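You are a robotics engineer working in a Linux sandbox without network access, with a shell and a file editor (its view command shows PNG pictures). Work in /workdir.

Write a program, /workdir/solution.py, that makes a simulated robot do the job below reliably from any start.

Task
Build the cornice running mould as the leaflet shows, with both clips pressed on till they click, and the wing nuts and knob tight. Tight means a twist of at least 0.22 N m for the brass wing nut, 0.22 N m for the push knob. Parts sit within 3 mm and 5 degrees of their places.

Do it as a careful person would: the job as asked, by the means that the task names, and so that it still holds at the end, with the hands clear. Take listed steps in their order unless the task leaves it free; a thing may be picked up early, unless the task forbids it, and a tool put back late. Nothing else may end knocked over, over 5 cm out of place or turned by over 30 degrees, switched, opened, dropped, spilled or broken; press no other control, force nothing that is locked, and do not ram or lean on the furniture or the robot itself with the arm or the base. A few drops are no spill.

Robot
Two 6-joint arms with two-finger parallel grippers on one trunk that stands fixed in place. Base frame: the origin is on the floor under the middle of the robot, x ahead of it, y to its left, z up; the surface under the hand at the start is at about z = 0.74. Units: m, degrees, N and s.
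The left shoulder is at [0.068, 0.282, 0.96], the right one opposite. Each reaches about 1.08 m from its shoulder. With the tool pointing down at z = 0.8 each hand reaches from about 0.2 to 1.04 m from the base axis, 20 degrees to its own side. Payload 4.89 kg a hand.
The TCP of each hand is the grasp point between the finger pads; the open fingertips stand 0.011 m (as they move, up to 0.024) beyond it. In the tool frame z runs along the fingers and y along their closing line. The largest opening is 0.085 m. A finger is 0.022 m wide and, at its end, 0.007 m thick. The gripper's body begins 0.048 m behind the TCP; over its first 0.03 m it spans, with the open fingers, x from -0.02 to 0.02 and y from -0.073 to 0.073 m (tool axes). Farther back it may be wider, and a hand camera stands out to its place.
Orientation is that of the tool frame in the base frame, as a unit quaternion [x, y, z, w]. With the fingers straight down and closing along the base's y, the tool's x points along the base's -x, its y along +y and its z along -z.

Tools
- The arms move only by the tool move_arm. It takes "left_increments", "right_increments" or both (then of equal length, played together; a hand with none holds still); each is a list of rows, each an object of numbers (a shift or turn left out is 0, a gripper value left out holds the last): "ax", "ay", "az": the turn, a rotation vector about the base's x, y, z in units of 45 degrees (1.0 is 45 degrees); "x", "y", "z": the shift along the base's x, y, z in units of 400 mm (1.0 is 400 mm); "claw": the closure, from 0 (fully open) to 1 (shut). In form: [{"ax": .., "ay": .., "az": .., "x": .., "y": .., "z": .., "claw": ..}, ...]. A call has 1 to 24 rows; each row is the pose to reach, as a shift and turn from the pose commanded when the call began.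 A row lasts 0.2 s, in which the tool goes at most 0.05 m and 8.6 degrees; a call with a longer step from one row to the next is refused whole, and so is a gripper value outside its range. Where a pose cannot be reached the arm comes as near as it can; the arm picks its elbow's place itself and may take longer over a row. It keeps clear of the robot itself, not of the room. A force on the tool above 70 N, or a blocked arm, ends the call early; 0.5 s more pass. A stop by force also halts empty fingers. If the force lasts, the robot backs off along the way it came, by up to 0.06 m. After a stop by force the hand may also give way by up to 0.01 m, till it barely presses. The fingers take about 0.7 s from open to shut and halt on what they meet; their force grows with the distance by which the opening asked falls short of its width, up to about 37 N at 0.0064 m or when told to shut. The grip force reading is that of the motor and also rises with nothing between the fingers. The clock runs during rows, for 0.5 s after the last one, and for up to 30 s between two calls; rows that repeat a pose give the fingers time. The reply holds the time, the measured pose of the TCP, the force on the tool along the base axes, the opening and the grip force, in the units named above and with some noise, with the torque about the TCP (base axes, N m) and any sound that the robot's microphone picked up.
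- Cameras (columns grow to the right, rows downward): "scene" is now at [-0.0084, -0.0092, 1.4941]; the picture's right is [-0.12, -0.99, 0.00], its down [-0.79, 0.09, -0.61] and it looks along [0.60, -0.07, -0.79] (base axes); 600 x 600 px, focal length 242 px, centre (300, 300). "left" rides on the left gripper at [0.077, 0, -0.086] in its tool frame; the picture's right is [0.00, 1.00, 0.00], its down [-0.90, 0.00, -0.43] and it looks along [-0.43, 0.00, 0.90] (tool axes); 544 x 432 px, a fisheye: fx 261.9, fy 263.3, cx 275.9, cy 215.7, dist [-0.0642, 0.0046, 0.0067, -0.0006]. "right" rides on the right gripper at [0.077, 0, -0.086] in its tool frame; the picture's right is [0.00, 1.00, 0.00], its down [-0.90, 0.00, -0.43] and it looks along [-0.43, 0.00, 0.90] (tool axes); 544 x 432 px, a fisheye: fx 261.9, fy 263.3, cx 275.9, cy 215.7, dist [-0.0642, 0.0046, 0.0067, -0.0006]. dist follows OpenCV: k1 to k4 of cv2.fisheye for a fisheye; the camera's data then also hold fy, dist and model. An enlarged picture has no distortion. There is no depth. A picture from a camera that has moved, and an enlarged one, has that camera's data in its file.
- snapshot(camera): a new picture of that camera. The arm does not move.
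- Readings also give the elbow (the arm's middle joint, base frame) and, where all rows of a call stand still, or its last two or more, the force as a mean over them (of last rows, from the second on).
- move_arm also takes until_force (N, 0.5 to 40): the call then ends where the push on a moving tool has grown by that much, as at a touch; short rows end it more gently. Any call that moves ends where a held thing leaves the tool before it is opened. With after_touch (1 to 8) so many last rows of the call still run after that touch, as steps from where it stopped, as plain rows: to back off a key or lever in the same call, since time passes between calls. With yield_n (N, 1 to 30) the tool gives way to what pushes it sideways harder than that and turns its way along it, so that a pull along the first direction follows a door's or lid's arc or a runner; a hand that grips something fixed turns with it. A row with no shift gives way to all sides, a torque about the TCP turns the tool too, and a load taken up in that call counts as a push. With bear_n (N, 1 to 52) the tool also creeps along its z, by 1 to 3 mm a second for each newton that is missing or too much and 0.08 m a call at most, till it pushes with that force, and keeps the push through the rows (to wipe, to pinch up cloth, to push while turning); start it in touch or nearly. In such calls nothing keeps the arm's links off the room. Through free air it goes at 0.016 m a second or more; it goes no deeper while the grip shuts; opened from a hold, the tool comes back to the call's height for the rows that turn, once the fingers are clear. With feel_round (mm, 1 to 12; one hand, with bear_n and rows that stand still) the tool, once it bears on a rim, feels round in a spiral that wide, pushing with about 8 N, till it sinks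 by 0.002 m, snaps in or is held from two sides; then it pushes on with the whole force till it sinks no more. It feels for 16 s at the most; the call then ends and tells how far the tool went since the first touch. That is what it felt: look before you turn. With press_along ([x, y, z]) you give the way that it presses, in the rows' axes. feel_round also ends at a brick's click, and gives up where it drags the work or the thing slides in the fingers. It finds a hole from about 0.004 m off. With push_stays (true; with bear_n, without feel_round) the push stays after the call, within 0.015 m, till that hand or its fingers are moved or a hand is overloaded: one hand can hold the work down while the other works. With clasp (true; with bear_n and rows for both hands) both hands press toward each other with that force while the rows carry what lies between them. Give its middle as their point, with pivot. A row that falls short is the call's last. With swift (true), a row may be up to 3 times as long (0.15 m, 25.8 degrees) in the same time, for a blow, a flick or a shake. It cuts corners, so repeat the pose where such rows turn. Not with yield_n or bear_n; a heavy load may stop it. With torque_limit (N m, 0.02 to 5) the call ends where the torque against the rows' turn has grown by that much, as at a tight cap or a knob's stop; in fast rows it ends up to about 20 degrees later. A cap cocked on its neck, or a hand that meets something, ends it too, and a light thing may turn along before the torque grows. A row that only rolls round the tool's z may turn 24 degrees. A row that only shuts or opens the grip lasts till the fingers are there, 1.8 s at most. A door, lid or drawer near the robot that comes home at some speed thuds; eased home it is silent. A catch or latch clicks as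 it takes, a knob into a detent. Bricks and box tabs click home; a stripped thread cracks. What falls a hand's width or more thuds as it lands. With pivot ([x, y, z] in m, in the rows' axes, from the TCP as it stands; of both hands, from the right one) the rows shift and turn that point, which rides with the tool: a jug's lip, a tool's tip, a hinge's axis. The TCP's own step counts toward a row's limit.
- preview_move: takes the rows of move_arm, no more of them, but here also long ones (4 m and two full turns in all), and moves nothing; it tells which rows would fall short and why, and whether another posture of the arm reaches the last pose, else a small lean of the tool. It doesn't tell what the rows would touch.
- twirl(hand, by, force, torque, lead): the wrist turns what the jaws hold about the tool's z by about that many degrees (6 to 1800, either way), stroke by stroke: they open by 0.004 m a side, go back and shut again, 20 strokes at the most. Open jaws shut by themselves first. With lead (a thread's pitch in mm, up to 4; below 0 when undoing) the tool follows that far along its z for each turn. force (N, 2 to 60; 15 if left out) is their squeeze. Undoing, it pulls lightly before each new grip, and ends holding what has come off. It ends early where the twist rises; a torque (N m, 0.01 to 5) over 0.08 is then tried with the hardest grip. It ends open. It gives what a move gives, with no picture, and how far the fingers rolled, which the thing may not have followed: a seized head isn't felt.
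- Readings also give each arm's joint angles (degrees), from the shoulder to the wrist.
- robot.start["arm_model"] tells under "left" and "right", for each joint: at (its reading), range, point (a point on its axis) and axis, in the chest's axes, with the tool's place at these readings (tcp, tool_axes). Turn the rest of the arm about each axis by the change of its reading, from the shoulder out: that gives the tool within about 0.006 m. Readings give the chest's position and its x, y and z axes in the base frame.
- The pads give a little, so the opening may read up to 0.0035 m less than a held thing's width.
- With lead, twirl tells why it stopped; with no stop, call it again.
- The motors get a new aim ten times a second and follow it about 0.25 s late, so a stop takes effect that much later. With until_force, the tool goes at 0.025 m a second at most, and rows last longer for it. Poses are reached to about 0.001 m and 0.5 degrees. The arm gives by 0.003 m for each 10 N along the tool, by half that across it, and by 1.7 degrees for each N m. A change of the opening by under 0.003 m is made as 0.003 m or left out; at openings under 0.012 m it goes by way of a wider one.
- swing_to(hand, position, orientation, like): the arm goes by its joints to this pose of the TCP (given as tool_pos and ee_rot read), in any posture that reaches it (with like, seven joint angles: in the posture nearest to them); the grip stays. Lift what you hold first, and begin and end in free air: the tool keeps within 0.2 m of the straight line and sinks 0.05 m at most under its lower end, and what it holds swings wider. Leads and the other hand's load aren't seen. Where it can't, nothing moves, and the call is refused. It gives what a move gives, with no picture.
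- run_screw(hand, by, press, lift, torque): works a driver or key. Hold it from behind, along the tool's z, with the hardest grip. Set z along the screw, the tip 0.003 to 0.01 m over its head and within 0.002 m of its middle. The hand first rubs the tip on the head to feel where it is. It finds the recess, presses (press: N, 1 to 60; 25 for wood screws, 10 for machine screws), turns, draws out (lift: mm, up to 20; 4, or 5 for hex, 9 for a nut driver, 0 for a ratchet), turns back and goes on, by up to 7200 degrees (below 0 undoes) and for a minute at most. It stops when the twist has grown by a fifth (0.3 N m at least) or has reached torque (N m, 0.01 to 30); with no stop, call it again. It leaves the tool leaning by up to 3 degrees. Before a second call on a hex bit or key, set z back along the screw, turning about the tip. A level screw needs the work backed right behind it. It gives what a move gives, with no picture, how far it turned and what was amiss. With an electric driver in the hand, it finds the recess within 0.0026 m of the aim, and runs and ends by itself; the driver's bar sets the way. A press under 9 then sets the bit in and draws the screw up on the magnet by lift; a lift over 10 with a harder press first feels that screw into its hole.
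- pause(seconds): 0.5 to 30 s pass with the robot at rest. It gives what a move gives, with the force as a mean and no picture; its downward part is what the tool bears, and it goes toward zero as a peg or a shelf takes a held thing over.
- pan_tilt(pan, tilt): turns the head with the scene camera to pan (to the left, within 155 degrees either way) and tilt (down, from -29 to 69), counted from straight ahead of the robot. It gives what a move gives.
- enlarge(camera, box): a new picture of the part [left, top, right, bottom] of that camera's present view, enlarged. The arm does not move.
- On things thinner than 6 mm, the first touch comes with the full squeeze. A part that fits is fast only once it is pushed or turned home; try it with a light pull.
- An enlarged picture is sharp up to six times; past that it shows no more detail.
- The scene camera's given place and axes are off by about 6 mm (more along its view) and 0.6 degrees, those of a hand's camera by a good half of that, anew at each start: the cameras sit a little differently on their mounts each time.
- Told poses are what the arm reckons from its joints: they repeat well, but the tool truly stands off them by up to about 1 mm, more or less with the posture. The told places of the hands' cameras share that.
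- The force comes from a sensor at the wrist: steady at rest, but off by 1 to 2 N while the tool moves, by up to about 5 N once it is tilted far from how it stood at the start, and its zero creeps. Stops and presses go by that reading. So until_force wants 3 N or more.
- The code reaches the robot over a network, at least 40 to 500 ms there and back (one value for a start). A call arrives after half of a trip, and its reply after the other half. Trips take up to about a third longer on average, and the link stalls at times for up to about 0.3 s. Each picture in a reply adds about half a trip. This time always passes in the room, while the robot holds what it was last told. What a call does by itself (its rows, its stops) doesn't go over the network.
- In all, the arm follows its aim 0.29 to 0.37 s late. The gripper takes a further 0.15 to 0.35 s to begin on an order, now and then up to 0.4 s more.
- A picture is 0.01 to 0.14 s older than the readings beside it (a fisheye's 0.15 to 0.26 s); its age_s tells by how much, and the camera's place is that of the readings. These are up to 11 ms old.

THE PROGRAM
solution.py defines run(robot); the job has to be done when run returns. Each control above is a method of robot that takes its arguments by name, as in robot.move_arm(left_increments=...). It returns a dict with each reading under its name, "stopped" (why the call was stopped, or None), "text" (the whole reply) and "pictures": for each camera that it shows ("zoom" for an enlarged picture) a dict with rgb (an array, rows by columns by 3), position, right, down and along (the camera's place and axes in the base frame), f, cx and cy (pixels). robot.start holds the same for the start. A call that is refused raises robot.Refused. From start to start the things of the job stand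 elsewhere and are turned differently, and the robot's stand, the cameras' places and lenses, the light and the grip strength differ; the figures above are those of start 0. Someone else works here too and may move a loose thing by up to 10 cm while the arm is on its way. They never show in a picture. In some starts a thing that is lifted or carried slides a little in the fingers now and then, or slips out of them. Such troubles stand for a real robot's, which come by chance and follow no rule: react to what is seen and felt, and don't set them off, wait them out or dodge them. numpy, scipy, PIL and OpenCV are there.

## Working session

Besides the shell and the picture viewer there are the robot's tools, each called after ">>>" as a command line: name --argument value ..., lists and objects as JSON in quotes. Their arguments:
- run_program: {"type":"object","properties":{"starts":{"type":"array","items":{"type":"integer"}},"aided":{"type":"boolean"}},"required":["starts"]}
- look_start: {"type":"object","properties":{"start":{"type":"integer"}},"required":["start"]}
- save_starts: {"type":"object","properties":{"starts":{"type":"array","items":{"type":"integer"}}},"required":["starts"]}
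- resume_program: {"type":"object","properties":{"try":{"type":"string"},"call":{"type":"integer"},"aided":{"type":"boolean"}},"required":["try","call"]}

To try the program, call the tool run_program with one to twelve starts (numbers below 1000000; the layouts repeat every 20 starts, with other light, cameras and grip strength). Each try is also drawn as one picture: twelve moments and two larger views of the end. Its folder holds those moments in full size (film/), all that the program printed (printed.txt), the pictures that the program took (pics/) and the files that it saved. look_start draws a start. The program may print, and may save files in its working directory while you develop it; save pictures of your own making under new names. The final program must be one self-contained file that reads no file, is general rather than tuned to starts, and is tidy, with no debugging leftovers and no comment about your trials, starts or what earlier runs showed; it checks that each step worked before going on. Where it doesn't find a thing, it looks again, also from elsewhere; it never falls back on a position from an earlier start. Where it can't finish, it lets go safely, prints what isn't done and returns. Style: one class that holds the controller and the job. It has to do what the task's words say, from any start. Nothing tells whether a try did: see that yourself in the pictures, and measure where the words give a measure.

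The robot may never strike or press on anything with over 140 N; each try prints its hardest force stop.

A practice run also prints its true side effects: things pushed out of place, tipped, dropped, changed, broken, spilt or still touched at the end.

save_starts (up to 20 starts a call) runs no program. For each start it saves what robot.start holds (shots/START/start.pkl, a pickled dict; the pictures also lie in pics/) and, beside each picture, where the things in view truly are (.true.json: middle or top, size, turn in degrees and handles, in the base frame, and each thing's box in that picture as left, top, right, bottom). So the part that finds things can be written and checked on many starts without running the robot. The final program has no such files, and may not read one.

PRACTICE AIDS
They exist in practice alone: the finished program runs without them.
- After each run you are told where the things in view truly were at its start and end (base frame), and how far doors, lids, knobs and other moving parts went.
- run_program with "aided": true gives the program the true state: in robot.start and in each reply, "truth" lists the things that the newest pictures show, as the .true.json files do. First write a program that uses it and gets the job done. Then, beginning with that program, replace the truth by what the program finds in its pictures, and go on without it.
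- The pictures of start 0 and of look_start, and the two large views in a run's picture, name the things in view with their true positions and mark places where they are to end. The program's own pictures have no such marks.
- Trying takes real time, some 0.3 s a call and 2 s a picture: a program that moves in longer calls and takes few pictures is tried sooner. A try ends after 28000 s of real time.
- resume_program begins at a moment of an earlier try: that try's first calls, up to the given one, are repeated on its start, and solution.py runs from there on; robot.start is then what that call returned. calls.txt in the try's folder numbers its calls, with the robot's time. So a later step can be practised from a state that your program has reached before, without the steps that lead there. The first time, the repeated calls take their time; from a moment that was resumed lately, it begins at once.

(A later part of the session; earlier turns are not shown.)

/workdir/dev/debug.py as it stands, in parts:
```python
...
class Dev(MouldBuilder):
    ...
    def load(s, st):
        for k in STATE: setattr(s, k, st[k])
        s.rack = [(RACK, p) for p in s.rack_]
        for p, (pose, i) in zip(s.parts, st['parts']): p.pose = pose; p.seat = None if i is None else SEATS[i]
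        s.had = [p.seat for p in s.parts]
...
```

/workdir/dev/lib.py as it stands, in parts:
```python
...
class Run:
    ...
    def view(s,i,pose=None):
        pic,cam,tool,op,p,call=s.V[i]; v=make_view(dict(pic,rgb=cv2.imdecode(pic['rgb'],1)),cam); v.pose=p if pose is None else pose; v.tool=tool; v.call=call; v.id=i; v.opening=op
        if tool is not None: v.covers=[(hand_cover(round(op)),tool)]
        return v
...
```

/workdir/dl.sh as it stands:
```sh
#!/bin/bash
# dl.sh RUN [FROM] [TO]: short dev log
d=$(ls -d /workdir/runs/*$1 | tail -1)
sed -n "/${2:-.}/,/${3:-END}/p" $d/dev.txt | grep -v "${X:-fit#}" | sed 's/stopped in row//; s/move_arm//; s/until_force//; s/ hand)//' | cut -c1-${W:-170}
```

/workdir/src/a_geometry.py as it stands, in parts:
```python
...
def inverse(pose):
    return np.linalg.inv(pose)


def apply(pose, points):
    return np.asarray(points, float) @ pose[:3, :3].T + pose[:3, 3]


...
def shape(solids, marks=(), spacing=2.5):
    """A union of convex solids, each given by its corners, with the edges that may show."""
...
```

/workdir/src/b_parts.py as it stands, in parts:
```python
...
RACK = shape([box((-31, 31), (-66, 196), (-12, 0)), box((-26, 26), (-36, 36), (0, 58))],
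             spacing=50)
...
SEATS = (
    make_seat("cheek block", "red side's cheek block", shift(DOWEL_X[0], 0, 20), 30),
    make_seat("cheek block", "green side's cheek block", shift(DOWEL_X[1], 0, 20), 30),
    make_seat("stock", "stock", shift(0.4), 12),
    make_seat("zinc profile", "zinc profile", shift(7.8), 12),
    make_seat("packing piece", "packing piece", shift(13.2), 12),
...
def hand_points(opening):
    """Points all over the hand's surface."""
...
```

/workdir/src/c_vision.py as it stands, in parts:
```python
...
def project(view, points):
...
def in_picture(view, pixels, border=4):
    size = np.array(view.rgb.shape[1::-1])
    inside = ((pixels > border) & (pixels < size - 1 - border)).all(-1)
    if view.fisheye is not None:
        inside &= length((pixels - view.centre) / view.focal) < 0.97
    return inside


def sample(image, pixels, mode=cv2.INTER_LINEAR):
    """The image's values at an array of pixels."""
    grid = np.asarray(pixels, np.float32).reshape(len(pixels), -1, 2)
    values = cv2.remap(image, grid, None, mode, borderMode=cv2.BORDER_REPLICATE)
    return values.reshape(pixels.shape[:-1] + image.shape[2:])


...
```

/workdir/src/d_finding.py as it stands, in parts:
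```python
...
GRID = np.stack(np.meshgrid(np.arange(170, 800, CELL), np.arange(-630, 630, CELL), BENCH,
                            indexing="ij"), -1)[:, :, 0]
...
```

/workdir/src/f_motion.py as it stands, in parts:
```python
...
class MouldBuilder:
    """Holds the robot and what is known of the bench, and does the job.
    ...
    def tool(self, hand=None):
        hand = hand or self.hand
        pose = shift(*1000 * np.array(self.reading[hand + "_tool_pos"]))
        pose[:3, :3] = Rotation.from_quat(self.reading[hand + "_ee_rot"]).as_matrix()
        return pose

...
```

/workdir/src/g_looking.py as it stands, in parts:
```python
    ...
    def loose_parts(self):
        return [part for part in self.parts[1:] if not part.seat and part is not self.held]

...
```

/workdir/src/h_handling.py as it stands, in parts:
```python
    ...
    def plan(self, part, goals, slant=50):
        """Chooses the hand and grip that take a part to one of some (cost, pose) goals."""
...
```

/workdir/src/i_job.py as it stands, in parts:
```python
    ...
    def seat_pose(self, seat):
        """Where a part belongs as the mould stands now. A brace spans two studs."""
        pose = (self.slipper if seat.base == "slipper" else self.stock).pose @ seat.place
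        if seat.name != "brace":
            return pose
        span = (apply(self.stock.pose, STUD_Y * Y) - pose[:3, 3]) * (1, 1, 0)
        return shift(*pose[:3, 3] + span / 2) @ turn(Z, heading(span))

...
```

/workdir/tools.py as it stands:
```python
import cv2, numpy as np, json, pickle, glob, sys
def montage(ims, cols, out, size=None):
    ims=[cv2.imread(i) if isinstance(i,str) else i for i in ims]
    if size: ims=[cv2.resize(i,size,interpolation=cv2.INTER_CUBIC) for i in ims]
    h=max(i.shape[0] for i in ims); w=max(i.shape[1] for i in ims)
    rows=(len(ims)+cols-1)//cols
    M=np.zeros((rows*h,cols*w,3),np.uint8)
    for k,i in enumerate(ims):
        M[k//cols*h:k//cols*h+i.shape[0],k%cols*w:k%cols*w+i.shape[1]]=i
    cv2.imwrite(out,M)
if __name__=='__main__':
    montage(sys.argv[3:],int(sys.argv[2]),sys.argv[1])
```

>>> run_program --starts '[4,20,21,22,26,27,29,31]' --aided true

```text
start 4: the program ran to its end; ended at 1226 s after 720 calls; force stops 0; side effects: none; picture: runs/018_start4/film.png
truly, at the start (base frame, m): mould slipper middle [0.365, 0.053, 0.8], turned -92.0 degrees; cheek block middle [0.249, -0.12, 0.76], turned -90.0 degrees; cheek block middle [0.293, -0.264, 0.76], turned 79.0 degrees; mould stock middle [0.435, 0.26, 0.811], turned -90.0 degrees; zinc cornice profile middle [0.435, 0.32, 0.794], turned -90.0 degrees; packing piece middle [0.37, 0.38, 0.805], turned -90.0 degrees; red pillar middle [0.413, -0.242, 0.772], turned -149.0 degrees; brace middle [0.474, -0.094, 0.745], turned -89.0 degrees; green pillar middle [0.592, 0.037, 0.777], turned 128.0 degrees; brace middle [0.582, -0.094, 0.745], turned -102.0 degrees; saddle clip middle [0.528, 0.109, 0.751], turned 82.0 degrees; saddle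 clip middle [0.529, 0.036, 0.751], turned -116.0 degrees; brass wing nut middle [0.27, 0.064, 0.75], turned 178.0 degrees; brass wing nut middle [0.233, -0.024, 0.75], turned 116.0 degrees; push knob middle [0.359, -0.192, 0.763], turned 113.0 degrees; running mould leaflet middle [0.745, 0.124, 0.873], turned -89.0 degrees
truly, at the end (base frame, m): mould slipper middle [0.364, 0.055, 0.8], turned -92.0 degrees; cheek block middle [0.365, 0.077, 0.78], turned -92.0 degrees; cheek block middle [0.363, 0.022, 0.78], turned -92.0 degrees; mould stock middle [0.429, 0.053, 0.799], turned -92.0 degrees; zinc cornice profile middle [0.428, 0.045, 0.782], turned -92.0 degrees; packing piece middle [0.364, 0.041, 0.793], turned -92.0 degrees; red pillar middle [0.368, 0.169, 0.792], turned -119.0 degrees; brace middle [0.419, -0.004, 0.84], turned -137.0 degrees; green pillar middle [0.36, -0.061, 0.797], turned 160.0 degrees; brace middle [0.424, 0.11, 0.83], turned -47.0 degrees; saddle clip middle [0.433, 0.052, 0.822], turned 88.0 degrees; saddle clip middle [0.531, 0.048, 0.822], turned -93.0 degrees; brass wing nut middle [0.368, 0.17, 0.845], turned 118.0 degrees; brass wing nut middle [0.36, -0.06, 0.855], turned 123.0 degrees; push knob middle [0.479, 0.051, 0.868], turned 102.0 degrees; running mould leaflet middle [0.745, 0.124, 0.873], turned -89.0 degrees
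Setback: row 1 steps farther than a row can; nothing moved.
Setback: row 1 steps farther than a row can; nothing moved.
The mould is built.
JUDGE ok

start 20: the program ran to its end; ended at 1282 s after 775 calls; force stops 0; side effects: none; picture: runs/018_start20/film.png
truly, at the start (base frame, m): mould slipper middle [0.294, 0.014, 0.8], turned 108.0 degrees; cheek block middle [0.273, -0.335, 0.76], turned 43.0 degrees; cheek block middle [0.621, -0.211, 0.76], turned -87.0 degrees; mould stock middle [0.435, 0.21, 0.811], turned -90.0 degrees; zinc cornice profile middle [0.435, 0.27, 0.794], turned -90.0 degrees; packing piece middle [0.37, 0.33, 0.805], turned -90.0 degrees; red pillar middle [0.469, 0.115, 0.751], turned -89.0 degrees; brace middle [0.528, -0.132, 0.745], turned -91.0 degrees; green pillar middle [0.411, -0.312, 0.777], turned 41.0 degrees; brace middle [0.408, 0.037, 0.745], turned -87.0 degrees; saddle clip middle [0.594, 0.039, 0.751], turned -83.0 degrees; saddle clip middle [0.49, 0.066, 0.751], turned -89.0 degrees; brass wing nut middle [0.52, -0.294, 0.75], turned -23.0 degrees; brass wing nut middle [0.497, -0.378, 0.75], turned -128.0 degrees; push knob middle [0.587, -0.036, 0.763], turned 154.0 degrees; cornice middle [0.47, -0.51, 0.757], turned -6.0 degrees
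truly, at the end (base frame, m): mould slipper middle [0.279, -0.034, 0.8], turned -94.0 degrees; cheek block middle [0.28, -0.012, 0.78], turned -94.0 degrees; cheek block middle [0.277, -0.067, 0.78], turned -94.0 degrees; mould stock middle [0.343, -0.038, 0.799], turned -94.0 degrees; zinc cornice profile middle [0.343, -0.046, 0.782], turned -94.0 degrees; packing piece middle [0.278, -0.047, 0.793], turned -93.0 degrees; red pillar middle [0.287, 0.081, 0.792], turned -98.0 degrees; brace middle [0.341, 0.02, 0.83], turned -49.0 degrees; green pillar middle [0.271, -0.149, 0.797], turned 70.0 degrees; brace middle [0.332, -0.095, 0.84], turned -138.0 degrees; saddle clip middle [0.446, -0.047, 0.822], turned -94.0 degrees; saddle clip middle [0.347, -0.04, 0.822], turned -94.0 degrees; brass wing nut middle [0.286, 0.081, 0.845], turned -59.0 degrees; brass wing nut middle [0.271, -0.149, 0.855], turned -59.0 degrees; push knob middle [0.393, -0.042, 0.868], turned 128.0 degrees; running mould leaflet middle [0.764, 0.042, 0.873], turned -87.0 degrees
Setback: the mould is not where it was.
Setback: row 1 steps farther than a row can; nothing moved.
Setback: row 1 steps farther than a row can; nothing moved.
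Setback: row 1 steps farther than a row can; nothing moved.
Setback: row 1 steps farther than a row can; nothing moved.
The mould is built.
JUDGE ok

start 21: the program ran to its end; ended at 597 s after 404 calls; force stops 0; side effects: rm key on the floor; picture: runs/018_start21/film.png
truly, at the start (base frame, m): mould slipper middle [0.386, -0.009, 0.8], turned 82.0 degrees; cheek block middle [0.277, 0.063, 0.76], turned -156.0 degrees; cheek block middle [0.266, -0.098, 0.76], turned 145.0 degrees; mould stock middle [0.435, 0.21, 0.811], turned -90.0 degrees; zinc cornice profile middle [0.435, 0.27, 0.794], turned -90.0 degrees; packing piece middle [0.37, 0.33, 0.805], turned -90.0 degrees; red pillar middle [0.516, 0.135, 0.772], turned 74.0 degrees; brace middle [0.543, -0.026, 0.745], turned 80.0 degrees; green pillar middle [0.462, -0.4, 0.777], turned 46.0 degrees; brace middle [0.583, -0.327, 0.745], turned 1.0 degrees; saddle clip middle [0.578, 0.146, 0.751], turned -7.0 degrees; saddle clip middle [0.255, 0.191, 0.751], turned -47.0 degrees; brass wing nut middle [0.388, -0.356, 0.75], turned 61.0 degrees; brass wing nut middle [0.243, -0.29, 0.75], turned -15.0 degrees; push knob middle [0.586, -0.381, 0.763], turned 92.0 degrees; cornice middle [0.47, -0.51, 0.757], turned -6.0 degrees
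truly, at the end (base frame, m): mould slipper middle [0.353, -0.031, 0.8], turned -45.0 degrees; cheek block middle [0.377, -0.054, 0.78], turned -45.0 degrees; cheek block middle [0.338, -0.016, 0.78], turned 136.0 degrees; mould stock middle [0.399, 0.016, 0.799], turned -44.0 degrees; zinc cornice profile middle [0.405, 0.009, 0.782], turned -45.0 degrees; red pillar middle [0.516, 0.135, 0.772], turned 74.0 degrees; brace middle [0.543, -0.026, 0.745], turned 80.0 degrees; green pillar middle [0.462, -0.4, 0.777], turned 46.0 degrees; brace middle [0.583, -0.327, 0.745], turned 1.0 degrees; saddle clip middle [0.578, 0.146, 0.751], turned -7.0 degrees; saddle clip middle [0.255, 0.191, 0.751], turned -47.0 degrees; brass wing nut middle [0.388, -0.356, 0.75], turned 61.0 degrees; brass wing nut middle [0.243, -0.29, 0.75], turned -15.0 degrees; push knob middle [0.586, -0.381, 0.763], turned 92.0 degrees; running mould leaflet middle [0.722, 0.034, 0.873], turned -92.0 degrees
Setback: the packing piece is nowhere to be seen.
Setback: the packing piece is nowhere to be seen.
Setback: the packing piece is nowhere to be seen.
Setback: the packing piece is nowhere to be seen.
Setback: the packing piece is nowhere to be seen.
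Not done: packing piece, inner clip, outer clip, red pillar, green pillar, red side's brace, green side's brace, red side's wing nut, green side's wing nut, knob
JUDGE packing piece unseen; inner clip [ 32.2 215.3 -70.8] y38 t0; outer clip [ 32.2 116.3 -70.8] y38 t0; red pillar [112.9 232.6 -20.5] y0 t0

start 22: the program ran to its end; ended at 1200 s after 714 calls; force stops 0; side effects: none; picture: runs/018_start22/film.png
truly, at the start (base frame, m): mould slipper middle [0.342, 0.085, 0.8], turned 93.0 degrees; cheek block middle [0.282, -0.135, 0.76], turned 32.0 degrees; cheek block middle [0.327, -0.276, 0.76], turned -37.0 degrees; mould stock middle [0.435, 0.26, 0.811], turned -90.0 degrees; zinc cornice profile middle [0.435, 0.32, 0.794], turned -90.0 degrees; packing piece middle [0.37, 0.38, 0.805], turned -90.0 degrees; red pillar middle [0.406, -0.01, 0.763], turned -42.0 degrees; brace middle [0.457, -0.092, 0.745], turned 95.0 degrees; green pillar middle [0.58, -0.185, 0.777], turned -59.0 degrees; brace middle [0.543, -0.058, 0.745], turned -76.0 degrees; saddle clip middle [0.488, 0.099, 0.751], turned -93.0 degrees; saddle clip middle [0.245, 0.182, 0.751], turned 58.0 degrees; brass wing nut middle [0.533, -0.241, 0.75], turned -46.0 degrees; brass wing nut middle [0.249, -0.38, 0.75], turned 69.0 degrees; push knob middle [0.411, -0.272, 0.763], turned 140.0 degrees; running mould leaflet middle [0.728, 0.108, 0.873], turned -80.0 degrees
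truly, at the end (base frame, m): mould slipper middle [0.28, -0.046, 0.8], turned -90.0 degrees; cheek block middle [0.281, -0.079, 0.78], turned 91.0 degrees; cheek block middle [0.28, -0.024, 0.78], turned -89.0 degrees; mould stock middle [0.345, -0.045, 0.799], turned -90.0 degrees; zinc cornice profile middle [0.345, -0.053, 0.782], turned -90.0 degrees; packing piece middle [0.281, -0.059, 0.793], turned -89.0 degrees; red pillar middle [0.279, 0.069, 0.792], turned 6.0 degrees; brace middle [0.337, -0.103, 0.84], turned 46.0 degrees; green pillar middle [0.281, -0.161, 0.797], turned -32.0 degrees; brace middle [0.337, 0.012, 0.83], turned -45.0 degrees; saddle clip middle [0.448, -0.045, 0.822], turned -90.0 degrees; saddle clip middle [0.349, -0.046, 0.822], turned 90.0 degrees; brass wing nut middle [0.28, 0.069, 0.845], turned -51.0 degrees; brass wing nut middle [0.281, -0.161, 0.862], turned 153.0 degrees; push knob middle [0.411, -0.272, 0.763], turned 140.0 degrees; running mould leaflet middle [0.728, 0.108, 0.873], turned -80.0 degrees
Setback: the cheek block slipped out of the fingers.
Setback: row 1 steps farther than a row can; nothing moved.
Setback: the fingers met something on the way to the wing nut.
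Setback: the fingers met something on the way to the wing nut.
Setback: the fingers met something on the way to the wing nut.
Setback: the fingers met something on the way to the wing nut.
Setback: row 1 steps farther than a row can; nothing moved.
Not done: green side's wing nut, knob
JUDGE outer clip [-2.7  0.   0.2] y0 t0; green side's wing nut [0. 1. 7.] y0 t0; knob [ 225.6   16.  -105.5] y0 t0

start 26: the program ran to its end; ended at 1681 s after 1089 calls; force stops 0; side effects: none; picture: runs/018_start26/film.png
truly, at the start (base frame, m): mould slipper middle [0.441, 0.196, 0.8], turned 4.0 degrees; cheek block middle [0.247, -0.227, 0.76], turned 38.0 degrees; cheek block middle [0.538, -0.169, 0.76], turned -12.0 degrees; mould stock middle [0.435, 0.36, 0.811], turned -90.0 degrees; zinc cornice profile middle [0.435, 0.42, 0.794], turned -90.0 degrees; packing piece middle [0.37, 0.48, 0.805], turned -90.0 degrees; red pillar middle [0.315, -0.066, 0.772], turned -102.0 degrees; brace middle [0.486, 0.001, 0.745], turned -98.0 degrees; green pillar middle [0.228, 0.074, 0.777], turned -99.0 degrees; brace middle [0.55, -0.024, 0.745], turned -95.0 degrees; saddle clip middle [0.226, 0.338, 0.751], turned 83.0 degrees; saddle clip middle [0.377, 0.022, 0.751], turned -156.0 degrees; brass wing nut middle [0.311, 0.037, 0.75], turned 122.0 degrees; brass wing nut middle [0.558, -0.253, 0.75], turned 44.0 degrees; push knob middle [0.332, -0.143, 0.763], turned 96.0 degrees; running mould leaflet middle [0.697, 0.132, 0.873], turned -90.0 degrees
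truly, at the end (base frame, m): mould slipper middle [0.414, 0.195, 0.8], turned -165.0 degrees; cheek block middle [0.382, 0.187, 0.78], turned 15.0 degrees; cheek block middle [0.435, 0.201, 0.78], turned 15.0 degrees; mould stock middle [0.432, 0.133, 0.799], turned -165.0 degrees; zinc cornice profile middle [0.424, 0.131, 0.783], turned -165.0 degrees; packing piece middle [0.401, 0.192, 0.793], turned -165.0 degrees; red pillar middle [0.315, -0.066, 0.772], turned -102.0 degrees; brace middle [0.474, -0.154, 0.745], turned -90.0 degrees; green pillar middle [0.228, 0.074, 0.777], turned -99.0 degrees; brace middle [0.55, -0.024, 0.745], turned -95.0 degrees; saddle clip middle [0.431, 0.129, 0.822], turned 15.0 degrees; saddle clip middle [0.277, -0.012, 0.751], turned -150.0 degrees; brass wing nut middle [0.311, 0.037, 0.75], turned 122.0 degrees; brass wing nut middle [0.558, -0.253, 0.75], turned 44.0 degrees; push knob middle [0.332, -0.143, 0.763], turned 96.0 degrees; running mould leaflet middle [0.697, 0.132, 0.873], turned -90.0 degrees
Setback: the clip could not be picked up.
Setback: the clip could not be picked up.
Setback: the clip could not be picked up.
Setback: the clip could not be picked up.
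Setback: the clip could not be picked up.
Not done: outer clip, red pillar, green pillar, red side's brace, green side's brace, red side's wing nut, green side's wing nut, knob
JUDGE outer clip [ -1.  -99.8   0.2] y0 t0; red pillar [278.2 226.5 -20.5] y0 t0; green pillar [ 96.   68.7 -20.5] y0 t0; red side's brace [-17.2 189.2 -85. ] y25 t0

start 27: the program ran to its end; ended at 1322 s after 777 calls; force stops 0; side effects: none; picture: runs/018_start27/film.png
truly, at the start (base frame, m): mould slipper middle [0.355, 0.06, 0.8], turned -90.0 degrees; cheek block middle [0.261, -0.071, 0.76], turned 115.0 degrees; cheek block middle [0.265, 0.123, 0.76], turned 23.0 degrees; mould stock middle [0.435, 0.26, 0.811], turned -90.0 degrees; zinc cornice profile middle [0.435, 0.32, 0.794], turned -90.0 degrees; packing piece middle [0.37, 0.38, 0.805], turned -90.0 degrees; red pillar middle [0.534, 0.166, 0.751], turned -4.0 degrees; brace middle [0.532, 0.111, 0.745], turned -2.0 degrees; green pillar middle [0.503, -0.211, 0.777], turned -156.0 degrees; brace middle [0.647, -0.221, 0.745], turned 9.0 degrees; saddle clip middle [0.605, 0.156, 0.751], turned -38.0 degrees; saddle clip middle [0.485, 0.203, 0.751], turned 125.0 degrees; brass wing nut middle [0.575, -0.119, 0.75], turned -76.0 degrees; brass wing nut middle [0.236, -0.304, 0.75], turned -176.0 degrees; push knob middle [0.448, -0.072, 0.763], turned -107.0 degrees; running mould leaflet middle [0.753, 0.102, 0.873], turned -93.0 degrees
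truly, at the end (base frame, m): mould slipper middle [0.324, -0.087, 0.8], turned -90.0 degrees; cheek block middle [0.324, -0.12, 0.78], turned 90.0 degrees; cheek block middle [0.324, -0.065, 0.78], turned -91.0 degrees; mould stock middle [0.389, -0.087, 0.799], turned -91.0 degrees; zinc cornice profile middle [0.389, -0.095, 0.782], turned -91.0 degrees; packing piece middle [0.324, -0.101, 0.793], turned -90.0 degrees; red pillar middle [0.325, 0.028, 0.792], turned 8.0 degrees; brace middle [0.382, -0.031, 0.83], turned -45.0 degrees; green pillar middle [0.323, -0.202, 0.797], turned -155.0 degrees; brace middle [0.382, -0.144, 0.84], turned 45.0 degrees; saddle clip middle [0.492, -0.09, 0.822], turned -91.0 degrees; saddle clip middle [0.393, -0.089, 0.822], turned -91.0 degrees; brass wing nut middle [0.324, -0.202, 0.855], turned -87.0 degrees; brass wing nut middle [0.324, 0.028, 0.845], turned -55.0 degrees; push knob middle [0.439, -0.088, 0.868], turned -109.0 degrees; running mould leaflet middle [0.753, 0.102, 0.873], turned -93.0 degrees
Setback: the arm did not get through.
Setback: the arm did not get through.
Setback: row 1 steps farther than a row can; nothing moved.
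Setback: row 1 steps farther than a row can; nothing moved.
Setback: row 1 steps farther than a row can; nothing moved.
Setback: row 1 steps farther than a row can; nothing moved.
Setback: row 1 steps farther than a row can; nothing moved.
The mould is built.
JUDGE ok

start 29: the program ran to its end; ended at 1139 s after 720 calls; force stops 0; side effects: none; picture: runs/018_start29/film.png
truly, at the start (base frame, m): mould slipper middle [0.44, 0.224, 0.8], turned -14.0 degrees; cheek block middle [0.238, 0.148, 0.76], turned 151.0 degrees; cheek block middle [0.355, 0.076, 0.76], turned 49.0 degrees; mould stock middle [0.435, 0.36, 0.811], turned -90.0 degrees; zinc cornice profile middle [0.435, 0.42, 0.794], turned -90.0 degrees; packing piece middle [0.37, 0.48, 0.805], turned -90.0 degrees; red pillar middle [0.557, -0.097, 0.782], turned -78.0 degrees; brace middle [0.491, 0.001, 0.745], turned -87.0 degrees; green pillar middle [0.236, -0.075, 0.777], turned -179.0 degrees; brace middle [0.556, -0.054, 0.745], turned -85.0 degrees; saddle clip middle [0.285, 0.062, 0.751], turned 130.0 degrees; saddle clip middle [0.284, 0.328, 0.751], turned -102.0 degrees; brass wing nut middle [0.458, -0.289, 0.75], turned 162.0 degrees; brass wing nut middle [0.524, -0.249, 0.75], turned -87.0 degrees; push knob middle [0.487, -0.169, 0.763], turned -10.0 degrees; rosette middle [0.385, -0.28, 0.751], turned -84.0 degrees
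truly, at the end (base frame, m): mould slipper middle [0.429, 0.195, 0.8], turned 180.0 degrees; cheek block middle [0.396, 0.195, 0.78], turned 180.0 degrees; cheek block middle [0.451, 0.195, 0.78], turned 0.0 degrees; mould stock middle [0.429, 0.131, 0.799], turned 180.0 degrees; zinc cornice profile middle [0.421, 0.13, 0.782], turned -180.0 degrees; packing piece middle [0.415, 0.195, 0.793], turned 180.0 degrees; red pillar middle [0.544, 0.194, 0.792], turned -69.0 degrees; brace middle [0.372, 0.138, 0.84], turned -45.0 degrees; green pillar middle [0.314, 0.195, 0.797], turned -142.0 degrees; brace middle [0.486, 0.138, 0.83], turned 44.0 degrees; saddle clip middle [0.428, 0.127, 0.822], turned 180.0 degrees; saddle clip middle [0.427, 0.028, 0.822], turned 180.0 degrees; brass wing nut middle [0.314, 0.196, 0.855], turned -146.0 degrees; brass wing nut middle [0.544, 0.195, 0.845], turned -58.0 degrees; push knob middle [0.429, 0.081, 0.868], turned -20.0 degrees; running mould leaflet middle [0.734, 0.187, 0.873], turned -99.0 degrees
Setback: row 1 steps farther than a row can; nothing moved.
Setback: row 1 steps farther than a row can; nothing moved.
Setback: row 1 steps farther than a row can; nothing moved.
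Setback: row 1 steps farther than a row can; nothing moved.
The mould is built.
JUDGE ok

start 31: the program ran to its end; ended at 336 s after 220 calls; force stops 0; side effects: none; picture: runs/018_start31/film.png
truly, at the start (base frame, m): mould slipper middle [0.441, 0.099, 0.8], turned -174.0 degrees; cheek block middle [0.266, -0.345, 0.76], turned -122.0 degrees; cheek block middle [0.263, -0.139, 0.76], turned -175.0 degrees; mould stock middle [0.435, 0.26, 0.811], turned -90.0 degrees; zinc cornice profile middle [0.435, 0.32, 0.794], turned -90.0 degrees; packing piece middle [0.37, 0.38, 0.805], turned -90.0 degrees; red pillar middle [0.435, 0.001, 0.751], turned -94.0 degrees; brace middle [0.574, -0.172, 0.745], turned -79.0 degrees; green pillar middle [0.341, -0.314, 0.777], turned 43.0 degrees; brace middle [0.484, -0.092, 0.745], turned -98.0 degrees; saddle clip middle [0.36, -0.056, 0.751], turned -33.0 degrees; saddle clip middle [0.3, 0.209, 0.751], turned 67.0 degrees; brass wing nut middle [0.337, 0.003, 0.75], turned 72.0 degrees; brass wing nut middle [0.469, -0.218, 0.75], turned -17.0 degrees; push knob middle [0.527, -0.322, 0.763], turned -95.0 degrees; running mould leaflet middle [0.753, 0.156, 0.873], turned -96.0 degrees
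truly, at the end (base frame, m): mould slipper middle [0.429, 0.045, 0.8], turned -75.0 degrees; cheek block middle [0.401, -0.308, 0.76], turned 180.0 degrees; cheek block middle [0.424, 0.066, 0.78], turned 105.0 degrees; mould stock middle [0.435, 0.26, 0.811], turned -90.0 degrees; zinc cornice profile middle [0.435, 0.32, 0.794], turned -90.0 degrees; packing piece middle [0.37, 0.38, 0.805], turned -90.0 degrees; red pillar middle [0.279, 0.001, 0.772], turned 172.0 degrees; brace middle [0.585, -0.168, 0.745], turned 180.0 degrees; green pillar middle [0.341, -0.314, 0.777], turned 43.0 degrees; brace middle [0.32, -0.181, 0.745], turned -90.0 degrees; saddle clip middle [0.36, -0.056, 0.751], turned -33.0 degrees; saddle clip middle [0.3, 0.209, 0.751], turned 67.0 degrees; brass wing nut middle [0.337, 0.003, 0.75], turned 72.0 degrees; brass wing nut middle [0.469, -0.218, 0.75], turned -17.0 degrees; push knob middle [0.527, -0.322, 0.763], turned -95.0 degrees; running mould leaflet middle [0.753, 0.156, 0.873], turned -96.0 degrees
Setback: the fingers met something on the way to the cheek block.
Setback: the fingers met something on the way to the cheek block.
Setback: the fingers met something on the way to the cheek block.
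Setback: the fingers met something on the way to the cheek block.
Setback: the fingers met something on the way to the cheek block.
Not done: green side's cheek block, stock, zinc profile, packing piece, inner clip, outer clip, red pillar, green pillar, red side's brace, green side's brace, red side's wing nut, green side's wing nut, knob
JUDGE green side's cheek block [-54.3   0.6   0. ] y0 t0; stock [-206.5   -3.6   11.5] y-15 t0; zinc profile [-271.9   12.    11.5] y-15 t0; packing piece [-352.1   29.7   12. ] y-15 t0
```

```bash
cd /workdir; cat > er.sh <<'EOF'
#!/bin/bash
# er.sh RUN [before] [max]: context of setbacks
d=$(ls -d /workdir/runs/*$1 | tail -1)
grep -v "${X:-fit#\|line_up\|found\|mount\|TRUE}" $d/dev.txt | grep -m ${3:-1} -B${2:-4} "${P:-!!}" | sed "s/stopped in row//; s/move_arm//; s/'until_force': //; s/'torque_limit': //; s/ hand)//; s/  */ /g" | cut -c1-${W:-190}
EOF
chmod +x er.sh; ./er.sh 018_start21 9; echo; grep -h "  *tighten" runs/018_start{4,20,27}/dev.txt | cut -c1-200; ./er.sh 018_start22 4 2 | tail -6; echo; ./er.sh 018_start31 3; echo;  ./er.sh 018_start27 2 2
```

```text
[233 346s] plan packing piece (371.6,329.5,12.0 y90.0 l0.0) -> None
[233 346s] search []
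[235 346s] plan packing piece (371.6,329.5,12.0 y90.0 l0.0) -> left c4.4 w8 o30 (371.6,329.5,110.3 y0.0 l0.0) (558.0,392.0,110.3 y-0.0 l0.0)
[245 360s] take packing piece True o8.0
[251 373s] {} (558.0,392.2,102.3 y0.0 l0.1) F[-0.2, 0.0, 0.1] M[-0.03, -0.04, 0.02] o30.0 {'heard': 'thud, thud, thud'}
[251 373s] put_down (558.0,392.0,12.0 y-90.0 l0.0)
[251 373s] search []
[253 373s] plan packing piece (558.0,392.0,12.0 y-90.0 l0.0) -> left c2.1 w8 o30 (558.0,392.0,110.3 y-0.0 l0.0) (363.7,-41.2,120.3 y-134.8 l0.0)
[287 417s] search [('packing piece', 'None')]
[287 417s] !! find the packing piece is nowhere to be seen (540.0,360.0,209.9 y-0.2 l0.1) 

[544 871s]  tighten turned 2216 idle 0.0 [0.0, -0.02, -0.04, 0.05, 0.05, 0.1, 0.05, 0.11, 0.13, 0.19, 0.24, 0.23, 0.24, 0.31, 0.34, 0.45]
[634 1055s]  tighten turned 2210 idle 0.01 [0.12, 0.15, 0.17, 0.23, 0.27, 0.27, 0.35]
[714 1214s]  tighten turned 2178 idle 0.0 [0.13, 0.16, 0.22, 0.24, 0.35]
[589 914s]  tighten turned 2210 idle -0.03 [0.0, -0.06, 0.03, 0.09, 0.08, 0.1, 0.11, 0.14, 0.21, 0.22, 0.27, 0.27, 0.34]
[687 1106s]  tighten turned 2211 idle -0.01 [0.1, 0.12, 0.09, 0.1, 0.08, 0.03, 0.02, -0.04, 0.0, 0.11, 0.18, 0.19, 0.28, 0.26, 0.33]
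[769 1272s]  tighten turned 2177 idle 0.01 [0.12, 0.17, 0.22, 0.27, 0.35]
[594 949s]  tighten turned 2211 idle -0.02 [0.1, 0.14, 0.19, 0.19, 0.25, 0.31, 0.35]
[684 1132s]  tighten turned 2214 idle -0.02 [0.06, 0.11, 0.17, 0.16, 0.2, 0.28, 0.3, 0.32, 0.43]
[771 1310s]  tighten turned 2178 idle -0.01 [0.14, 0.2, 0.25, 0.29, 0.34]
--
[617 1069s] plan wing nut (248.8,-380.2,0.0 y-111.8 l0.0) -> None
[617 1069s] search []
[619 1069s] plan wing nut (248.8,-380.2,0.0 y-111.8 l0.0) -> right c8.7 w42 o64 (257.6,-383.7,31.4 y-21.8 l30.0) (469.5,-336.0,31.4 y-0.0 l30.0)
[627 1082s] {5} (258.2,-382.4,36.2 y-21.0 l30.0) F[1.9, 0.2, 2.5] M[-0.09, 0.05, 0.01] o64.3 14 (right: touch 
[627 1082s] !! take the fingers met something on the way to the wing nut

[156 263s] search []
[158 263s] plan cheek block (404.0,-308.0,0.0 y0.0 l0.0) -> right c3.2 w64 o85 (404.0,-308.0,28.8 y0.0 l0.0) (439.1,12.7,48.8 y105.0 l0.0)
[167 275s] {5} (402.7,-308.5,32.7 y-0.3 l0.2) F[0.0, 0.2, 1.6] M[-0.02, -0.03, 0.02] o85.3 14 (right: touch 
[167 275s] !! take the fingers met something on the way to the cheek block

[299 456s] {3} (393.3,-102.5,108.1 y0.4 l14.9) F[1.0, -0.2, 0.3] M[0.08, 0.1, 0.08] o20.8 11 (left: touch 
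[304 468s] {28.0} (394.3,-91.5,88.9 y0.3 l0.5) F[-2.3, 2.2, 26.5] M[0.13, -0.02, -0.01] o20.8 {'heard': 'snap'}
[306 472s] !! follow the arm did not get through (393.3,-90.3,127.0 y0.3 l0.1) (394.3,-91.4,138.9 y0.3 l0.5)
--
[334 512s] {3} (493.5,-102.8,108.5 y0.1 l14.9) F[0.5, 0.0, 0.3] M[-0.02, 0.05, 0.0] o20.8 10 (right: touch 
[339 524s] {28.0} (495.1,-90.3,88.1 y0.1 l0.5) F[-2.8, -2.8, 26.7] M[-0.06, 0.02, 0.01] o20.8 {'heard': 'snap'}
[341 528s] !! follow the arm did not get through (493.7,-90.6,127.1 y0.1 l0.0) (495.1,-90.4,138.2 y0.1 l0.5)
```

```bash
cd /workdir && P="plan packing" W=260 ./er.sh 018_start21 2; P="STEP outer" ./er.sh 018_start26 0; X=zzz W=120 ./dl.sh 018_start26 "STEP outer" | grep -v confirm | sed -n '3,13p'; python3 - <<'EOF'
exec(open('/workdir/dev/lib.py').read())
ims=[]
for name,call,k in (('018_start21',251,0),('018_start22',627,1),('018_start31',167,1)):
    R=Run(name); i=[i for i,v in enumerate(R.V) if v[5]<call and v[0].get('model')=='fisheye'][-1]
    ims.append(cv2.resize((255*(R.view(i).rgb[...,::-1].clip(0,255)/255)**.6).astype('u1'),(544,432)))
R=Run('018_start21'); v=R.view(12); ims.append(cv2.resize((255*(v.rgb[...,::-1].clip(0,255)/255)**.6).astype('u1'),(544,432)))
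montage(ims,2,'/workdir/tmp/a.png')
EOF
```

```text
[231 346s] preview left hand would fall short: row 8, 9 (row 8: joint 6 at its end (1 is at the shoulder); short by 0.002 m and 92.0 degrees; another posture of the arm reaches the last pose)
[233 346s] preview left hand would fall short: row 8, 9 (row 8: joint 6 at its end (1 is at the shoulder); short by 0.002 m and 92.0 degrees; another posture of the arm reaches the last pose)
[233 346s] plan packing piece (371.6,329.5,12.0 y90.0 l0.0) -> None
[321 554s] STEP outer clip
[321 554s]  search []
[321 554s]  plan clip (278.0,-13.2,0.0 y-150.7 l0.0) -> None
[321 554s]  search []
[323 554s]  plan clip (278.0,-13.2,0.0 y-150.7 l0.0) -> left c3.7 w20.8 o43 (278.0,-13.2,26.3 y-60.7 l0.0) (278.0,-14.0,
[329 562s]    fit#186 measure clip s0.68/0.63 n536 d[ 0.3 -0.1 -0. ] r[ 0.  -0.   0.6]
[329 562s]    fit#187 measure clip s0.68/0.63 n536 d[-0.  0. -0.] r[-0. -0. -0.]
[329 562s]    fit#188 measure clip s0.68/0.64 n536 d[ 0. -0.  0.] r[-0. -0.  0.]
[333 573s]  take clip True o20.8
[335 575s]    fit#192 watch_hold clip s0.69/0.69 n52 d[-0.9  0.  -0. ] r[-0.  0.  0.]
[335 575s]    fit#193 watch_hold clip s0.77/0.77 n52 d[-0.   0.   0.2] r[-0.   0.4  0. ]
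[338 580s]    {'': 4} (277.7,-13.5,26.2 y-59.7 l1.6) F[0.7, -0.8, 1.5] M[0.1, 0.05, -0.02] o20.8  7 (left: touch 
```

View /workdir/tmp/a.png

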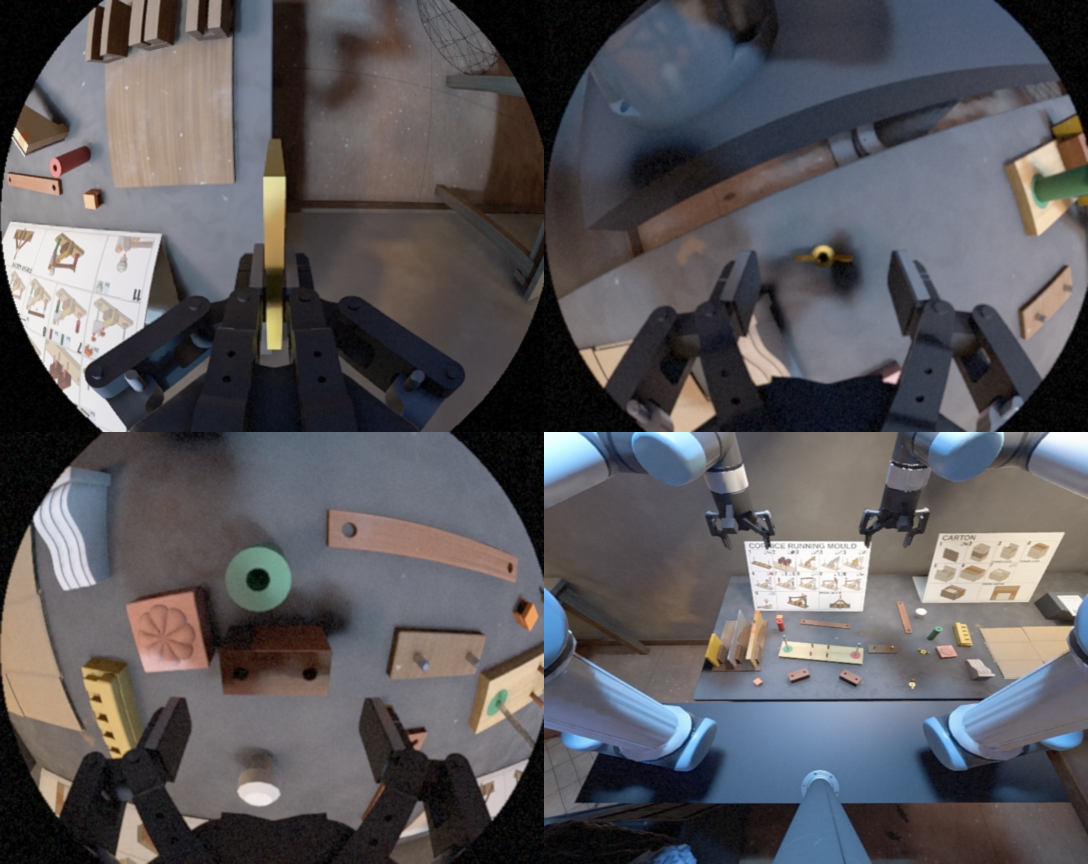

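```bash
cd /workdir && cat >> dev/lib.py <<'EOF'
def builder(R,call=None):
    fs=sorted(glob.glob(R.dir+'/state_*.pkl'),key=lambda f:int(f.split('_')[-1][:-4])); fs=[f for f in fs if call is None or int(f.split('_')[-1][:-4])<=call]
    st=pickle.load(open(fs[-1],'rb'))
    class Rb: start=pickle.load(open('/workdir/shots/0/start.pkl','rb'))
    m=MouldBuilder(Rb)
    for k,v in st.items():
        if k!='parts': setattr(m,k,v)
    for p,(pose,i) in zip(m.parts,st['parts']): p.pose=pose; p.seat=None if i is None else SEATS[i]
    m.rack=[(RACK,p) for p in st['rack_']]; m.use=lambda h:setattr(m,'hand',h); m.passable=lambda *g:True
    return m
def first_state(R): return min(int(f.split('_')[-1][:-4]) for f in glob.glob(R.dir+'/state_*.pkl'))
def survey_views(R,m):
    ids=[i for i,v in enumerate(R.V) if v[1]=='scene' and v[5]<=first_state(R)][-4:]
    V=[R.view(i) for i in ids]; V=V[1:]+V[:1]
    for v in V: v.pose=v.told@m.mounts['scene']
    return V
def plan_view(V,maps=()):
    im=np.zeros(GRID.shape[:2]+(3,),np.float32)
    for v in V[::-1]:
        px=project(v,GRID); ok=in_picture(v,px); im[ok]=sample(v.rgb,px)[ok]
    im=(255*(im[...,::-1].clip(0,255)/255)**.6).astype('u1').copy()
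    for c,col in maps: cv2.drawContours(im,cv2.findContours(np.uint8(c>0),cv2.RETR_LIST,cv2.CHAIN_APPROX_NONE)[0],-1,col,1)
    return im[::-1,::-1][40:]
EOF
python3 - <<'EOF'
exec(open('/workdir/dev/lib.py').read())
ims=[]
for s in (21,22,31,29,27):
    R=Run(f'018_start{s}'); m=builder(R,first_state(R)); ims.append(plan_view(survey_views(R,m),[(m.clutter,(0,0,255))]))
R=Run('018_start22'); i=[i for i,v in enumerate(R.V) if v[5]<627 and v[0].get('model')=='fisheye'][-2]; v=R.view(i); t=R.view(i+2).tool.copy(); t[2,3]=776
im=(255*(v.rgb[...,::-1].clip(0,255)/255)**.6).astype('u1').copy(); P=apply(t,hand_points(64)); 
for x,y in project(v,P[P[:,2]<775]).round().astype(int): im[y,x]=(0,255,0)
ims.append(cv2.resize(im[170:400,10:534],ims[0].shape[1::-1]))
montage(ims,2,'/workdir/tmp/a.png')
R=Run('018_start26'); m=builder(R,321); part=[p for p in m.loose_parts() if p.kind.name=='clip'][0]; g=m.seat_pose(SEATS[6])
print(m.plan(part,[(0,g@s) for s in part.kind.spins],3)); z=m.parts[3]; print(apply(inverse(m.stock.pose)@z.pose,[0,168,0])); z.pose=None; print(m.plan(part,[(0,g@s) for s in part.kind.spins],3) is None)
EOF
```

```text
None
[ 12.13 169.17   0.  ]
False
```

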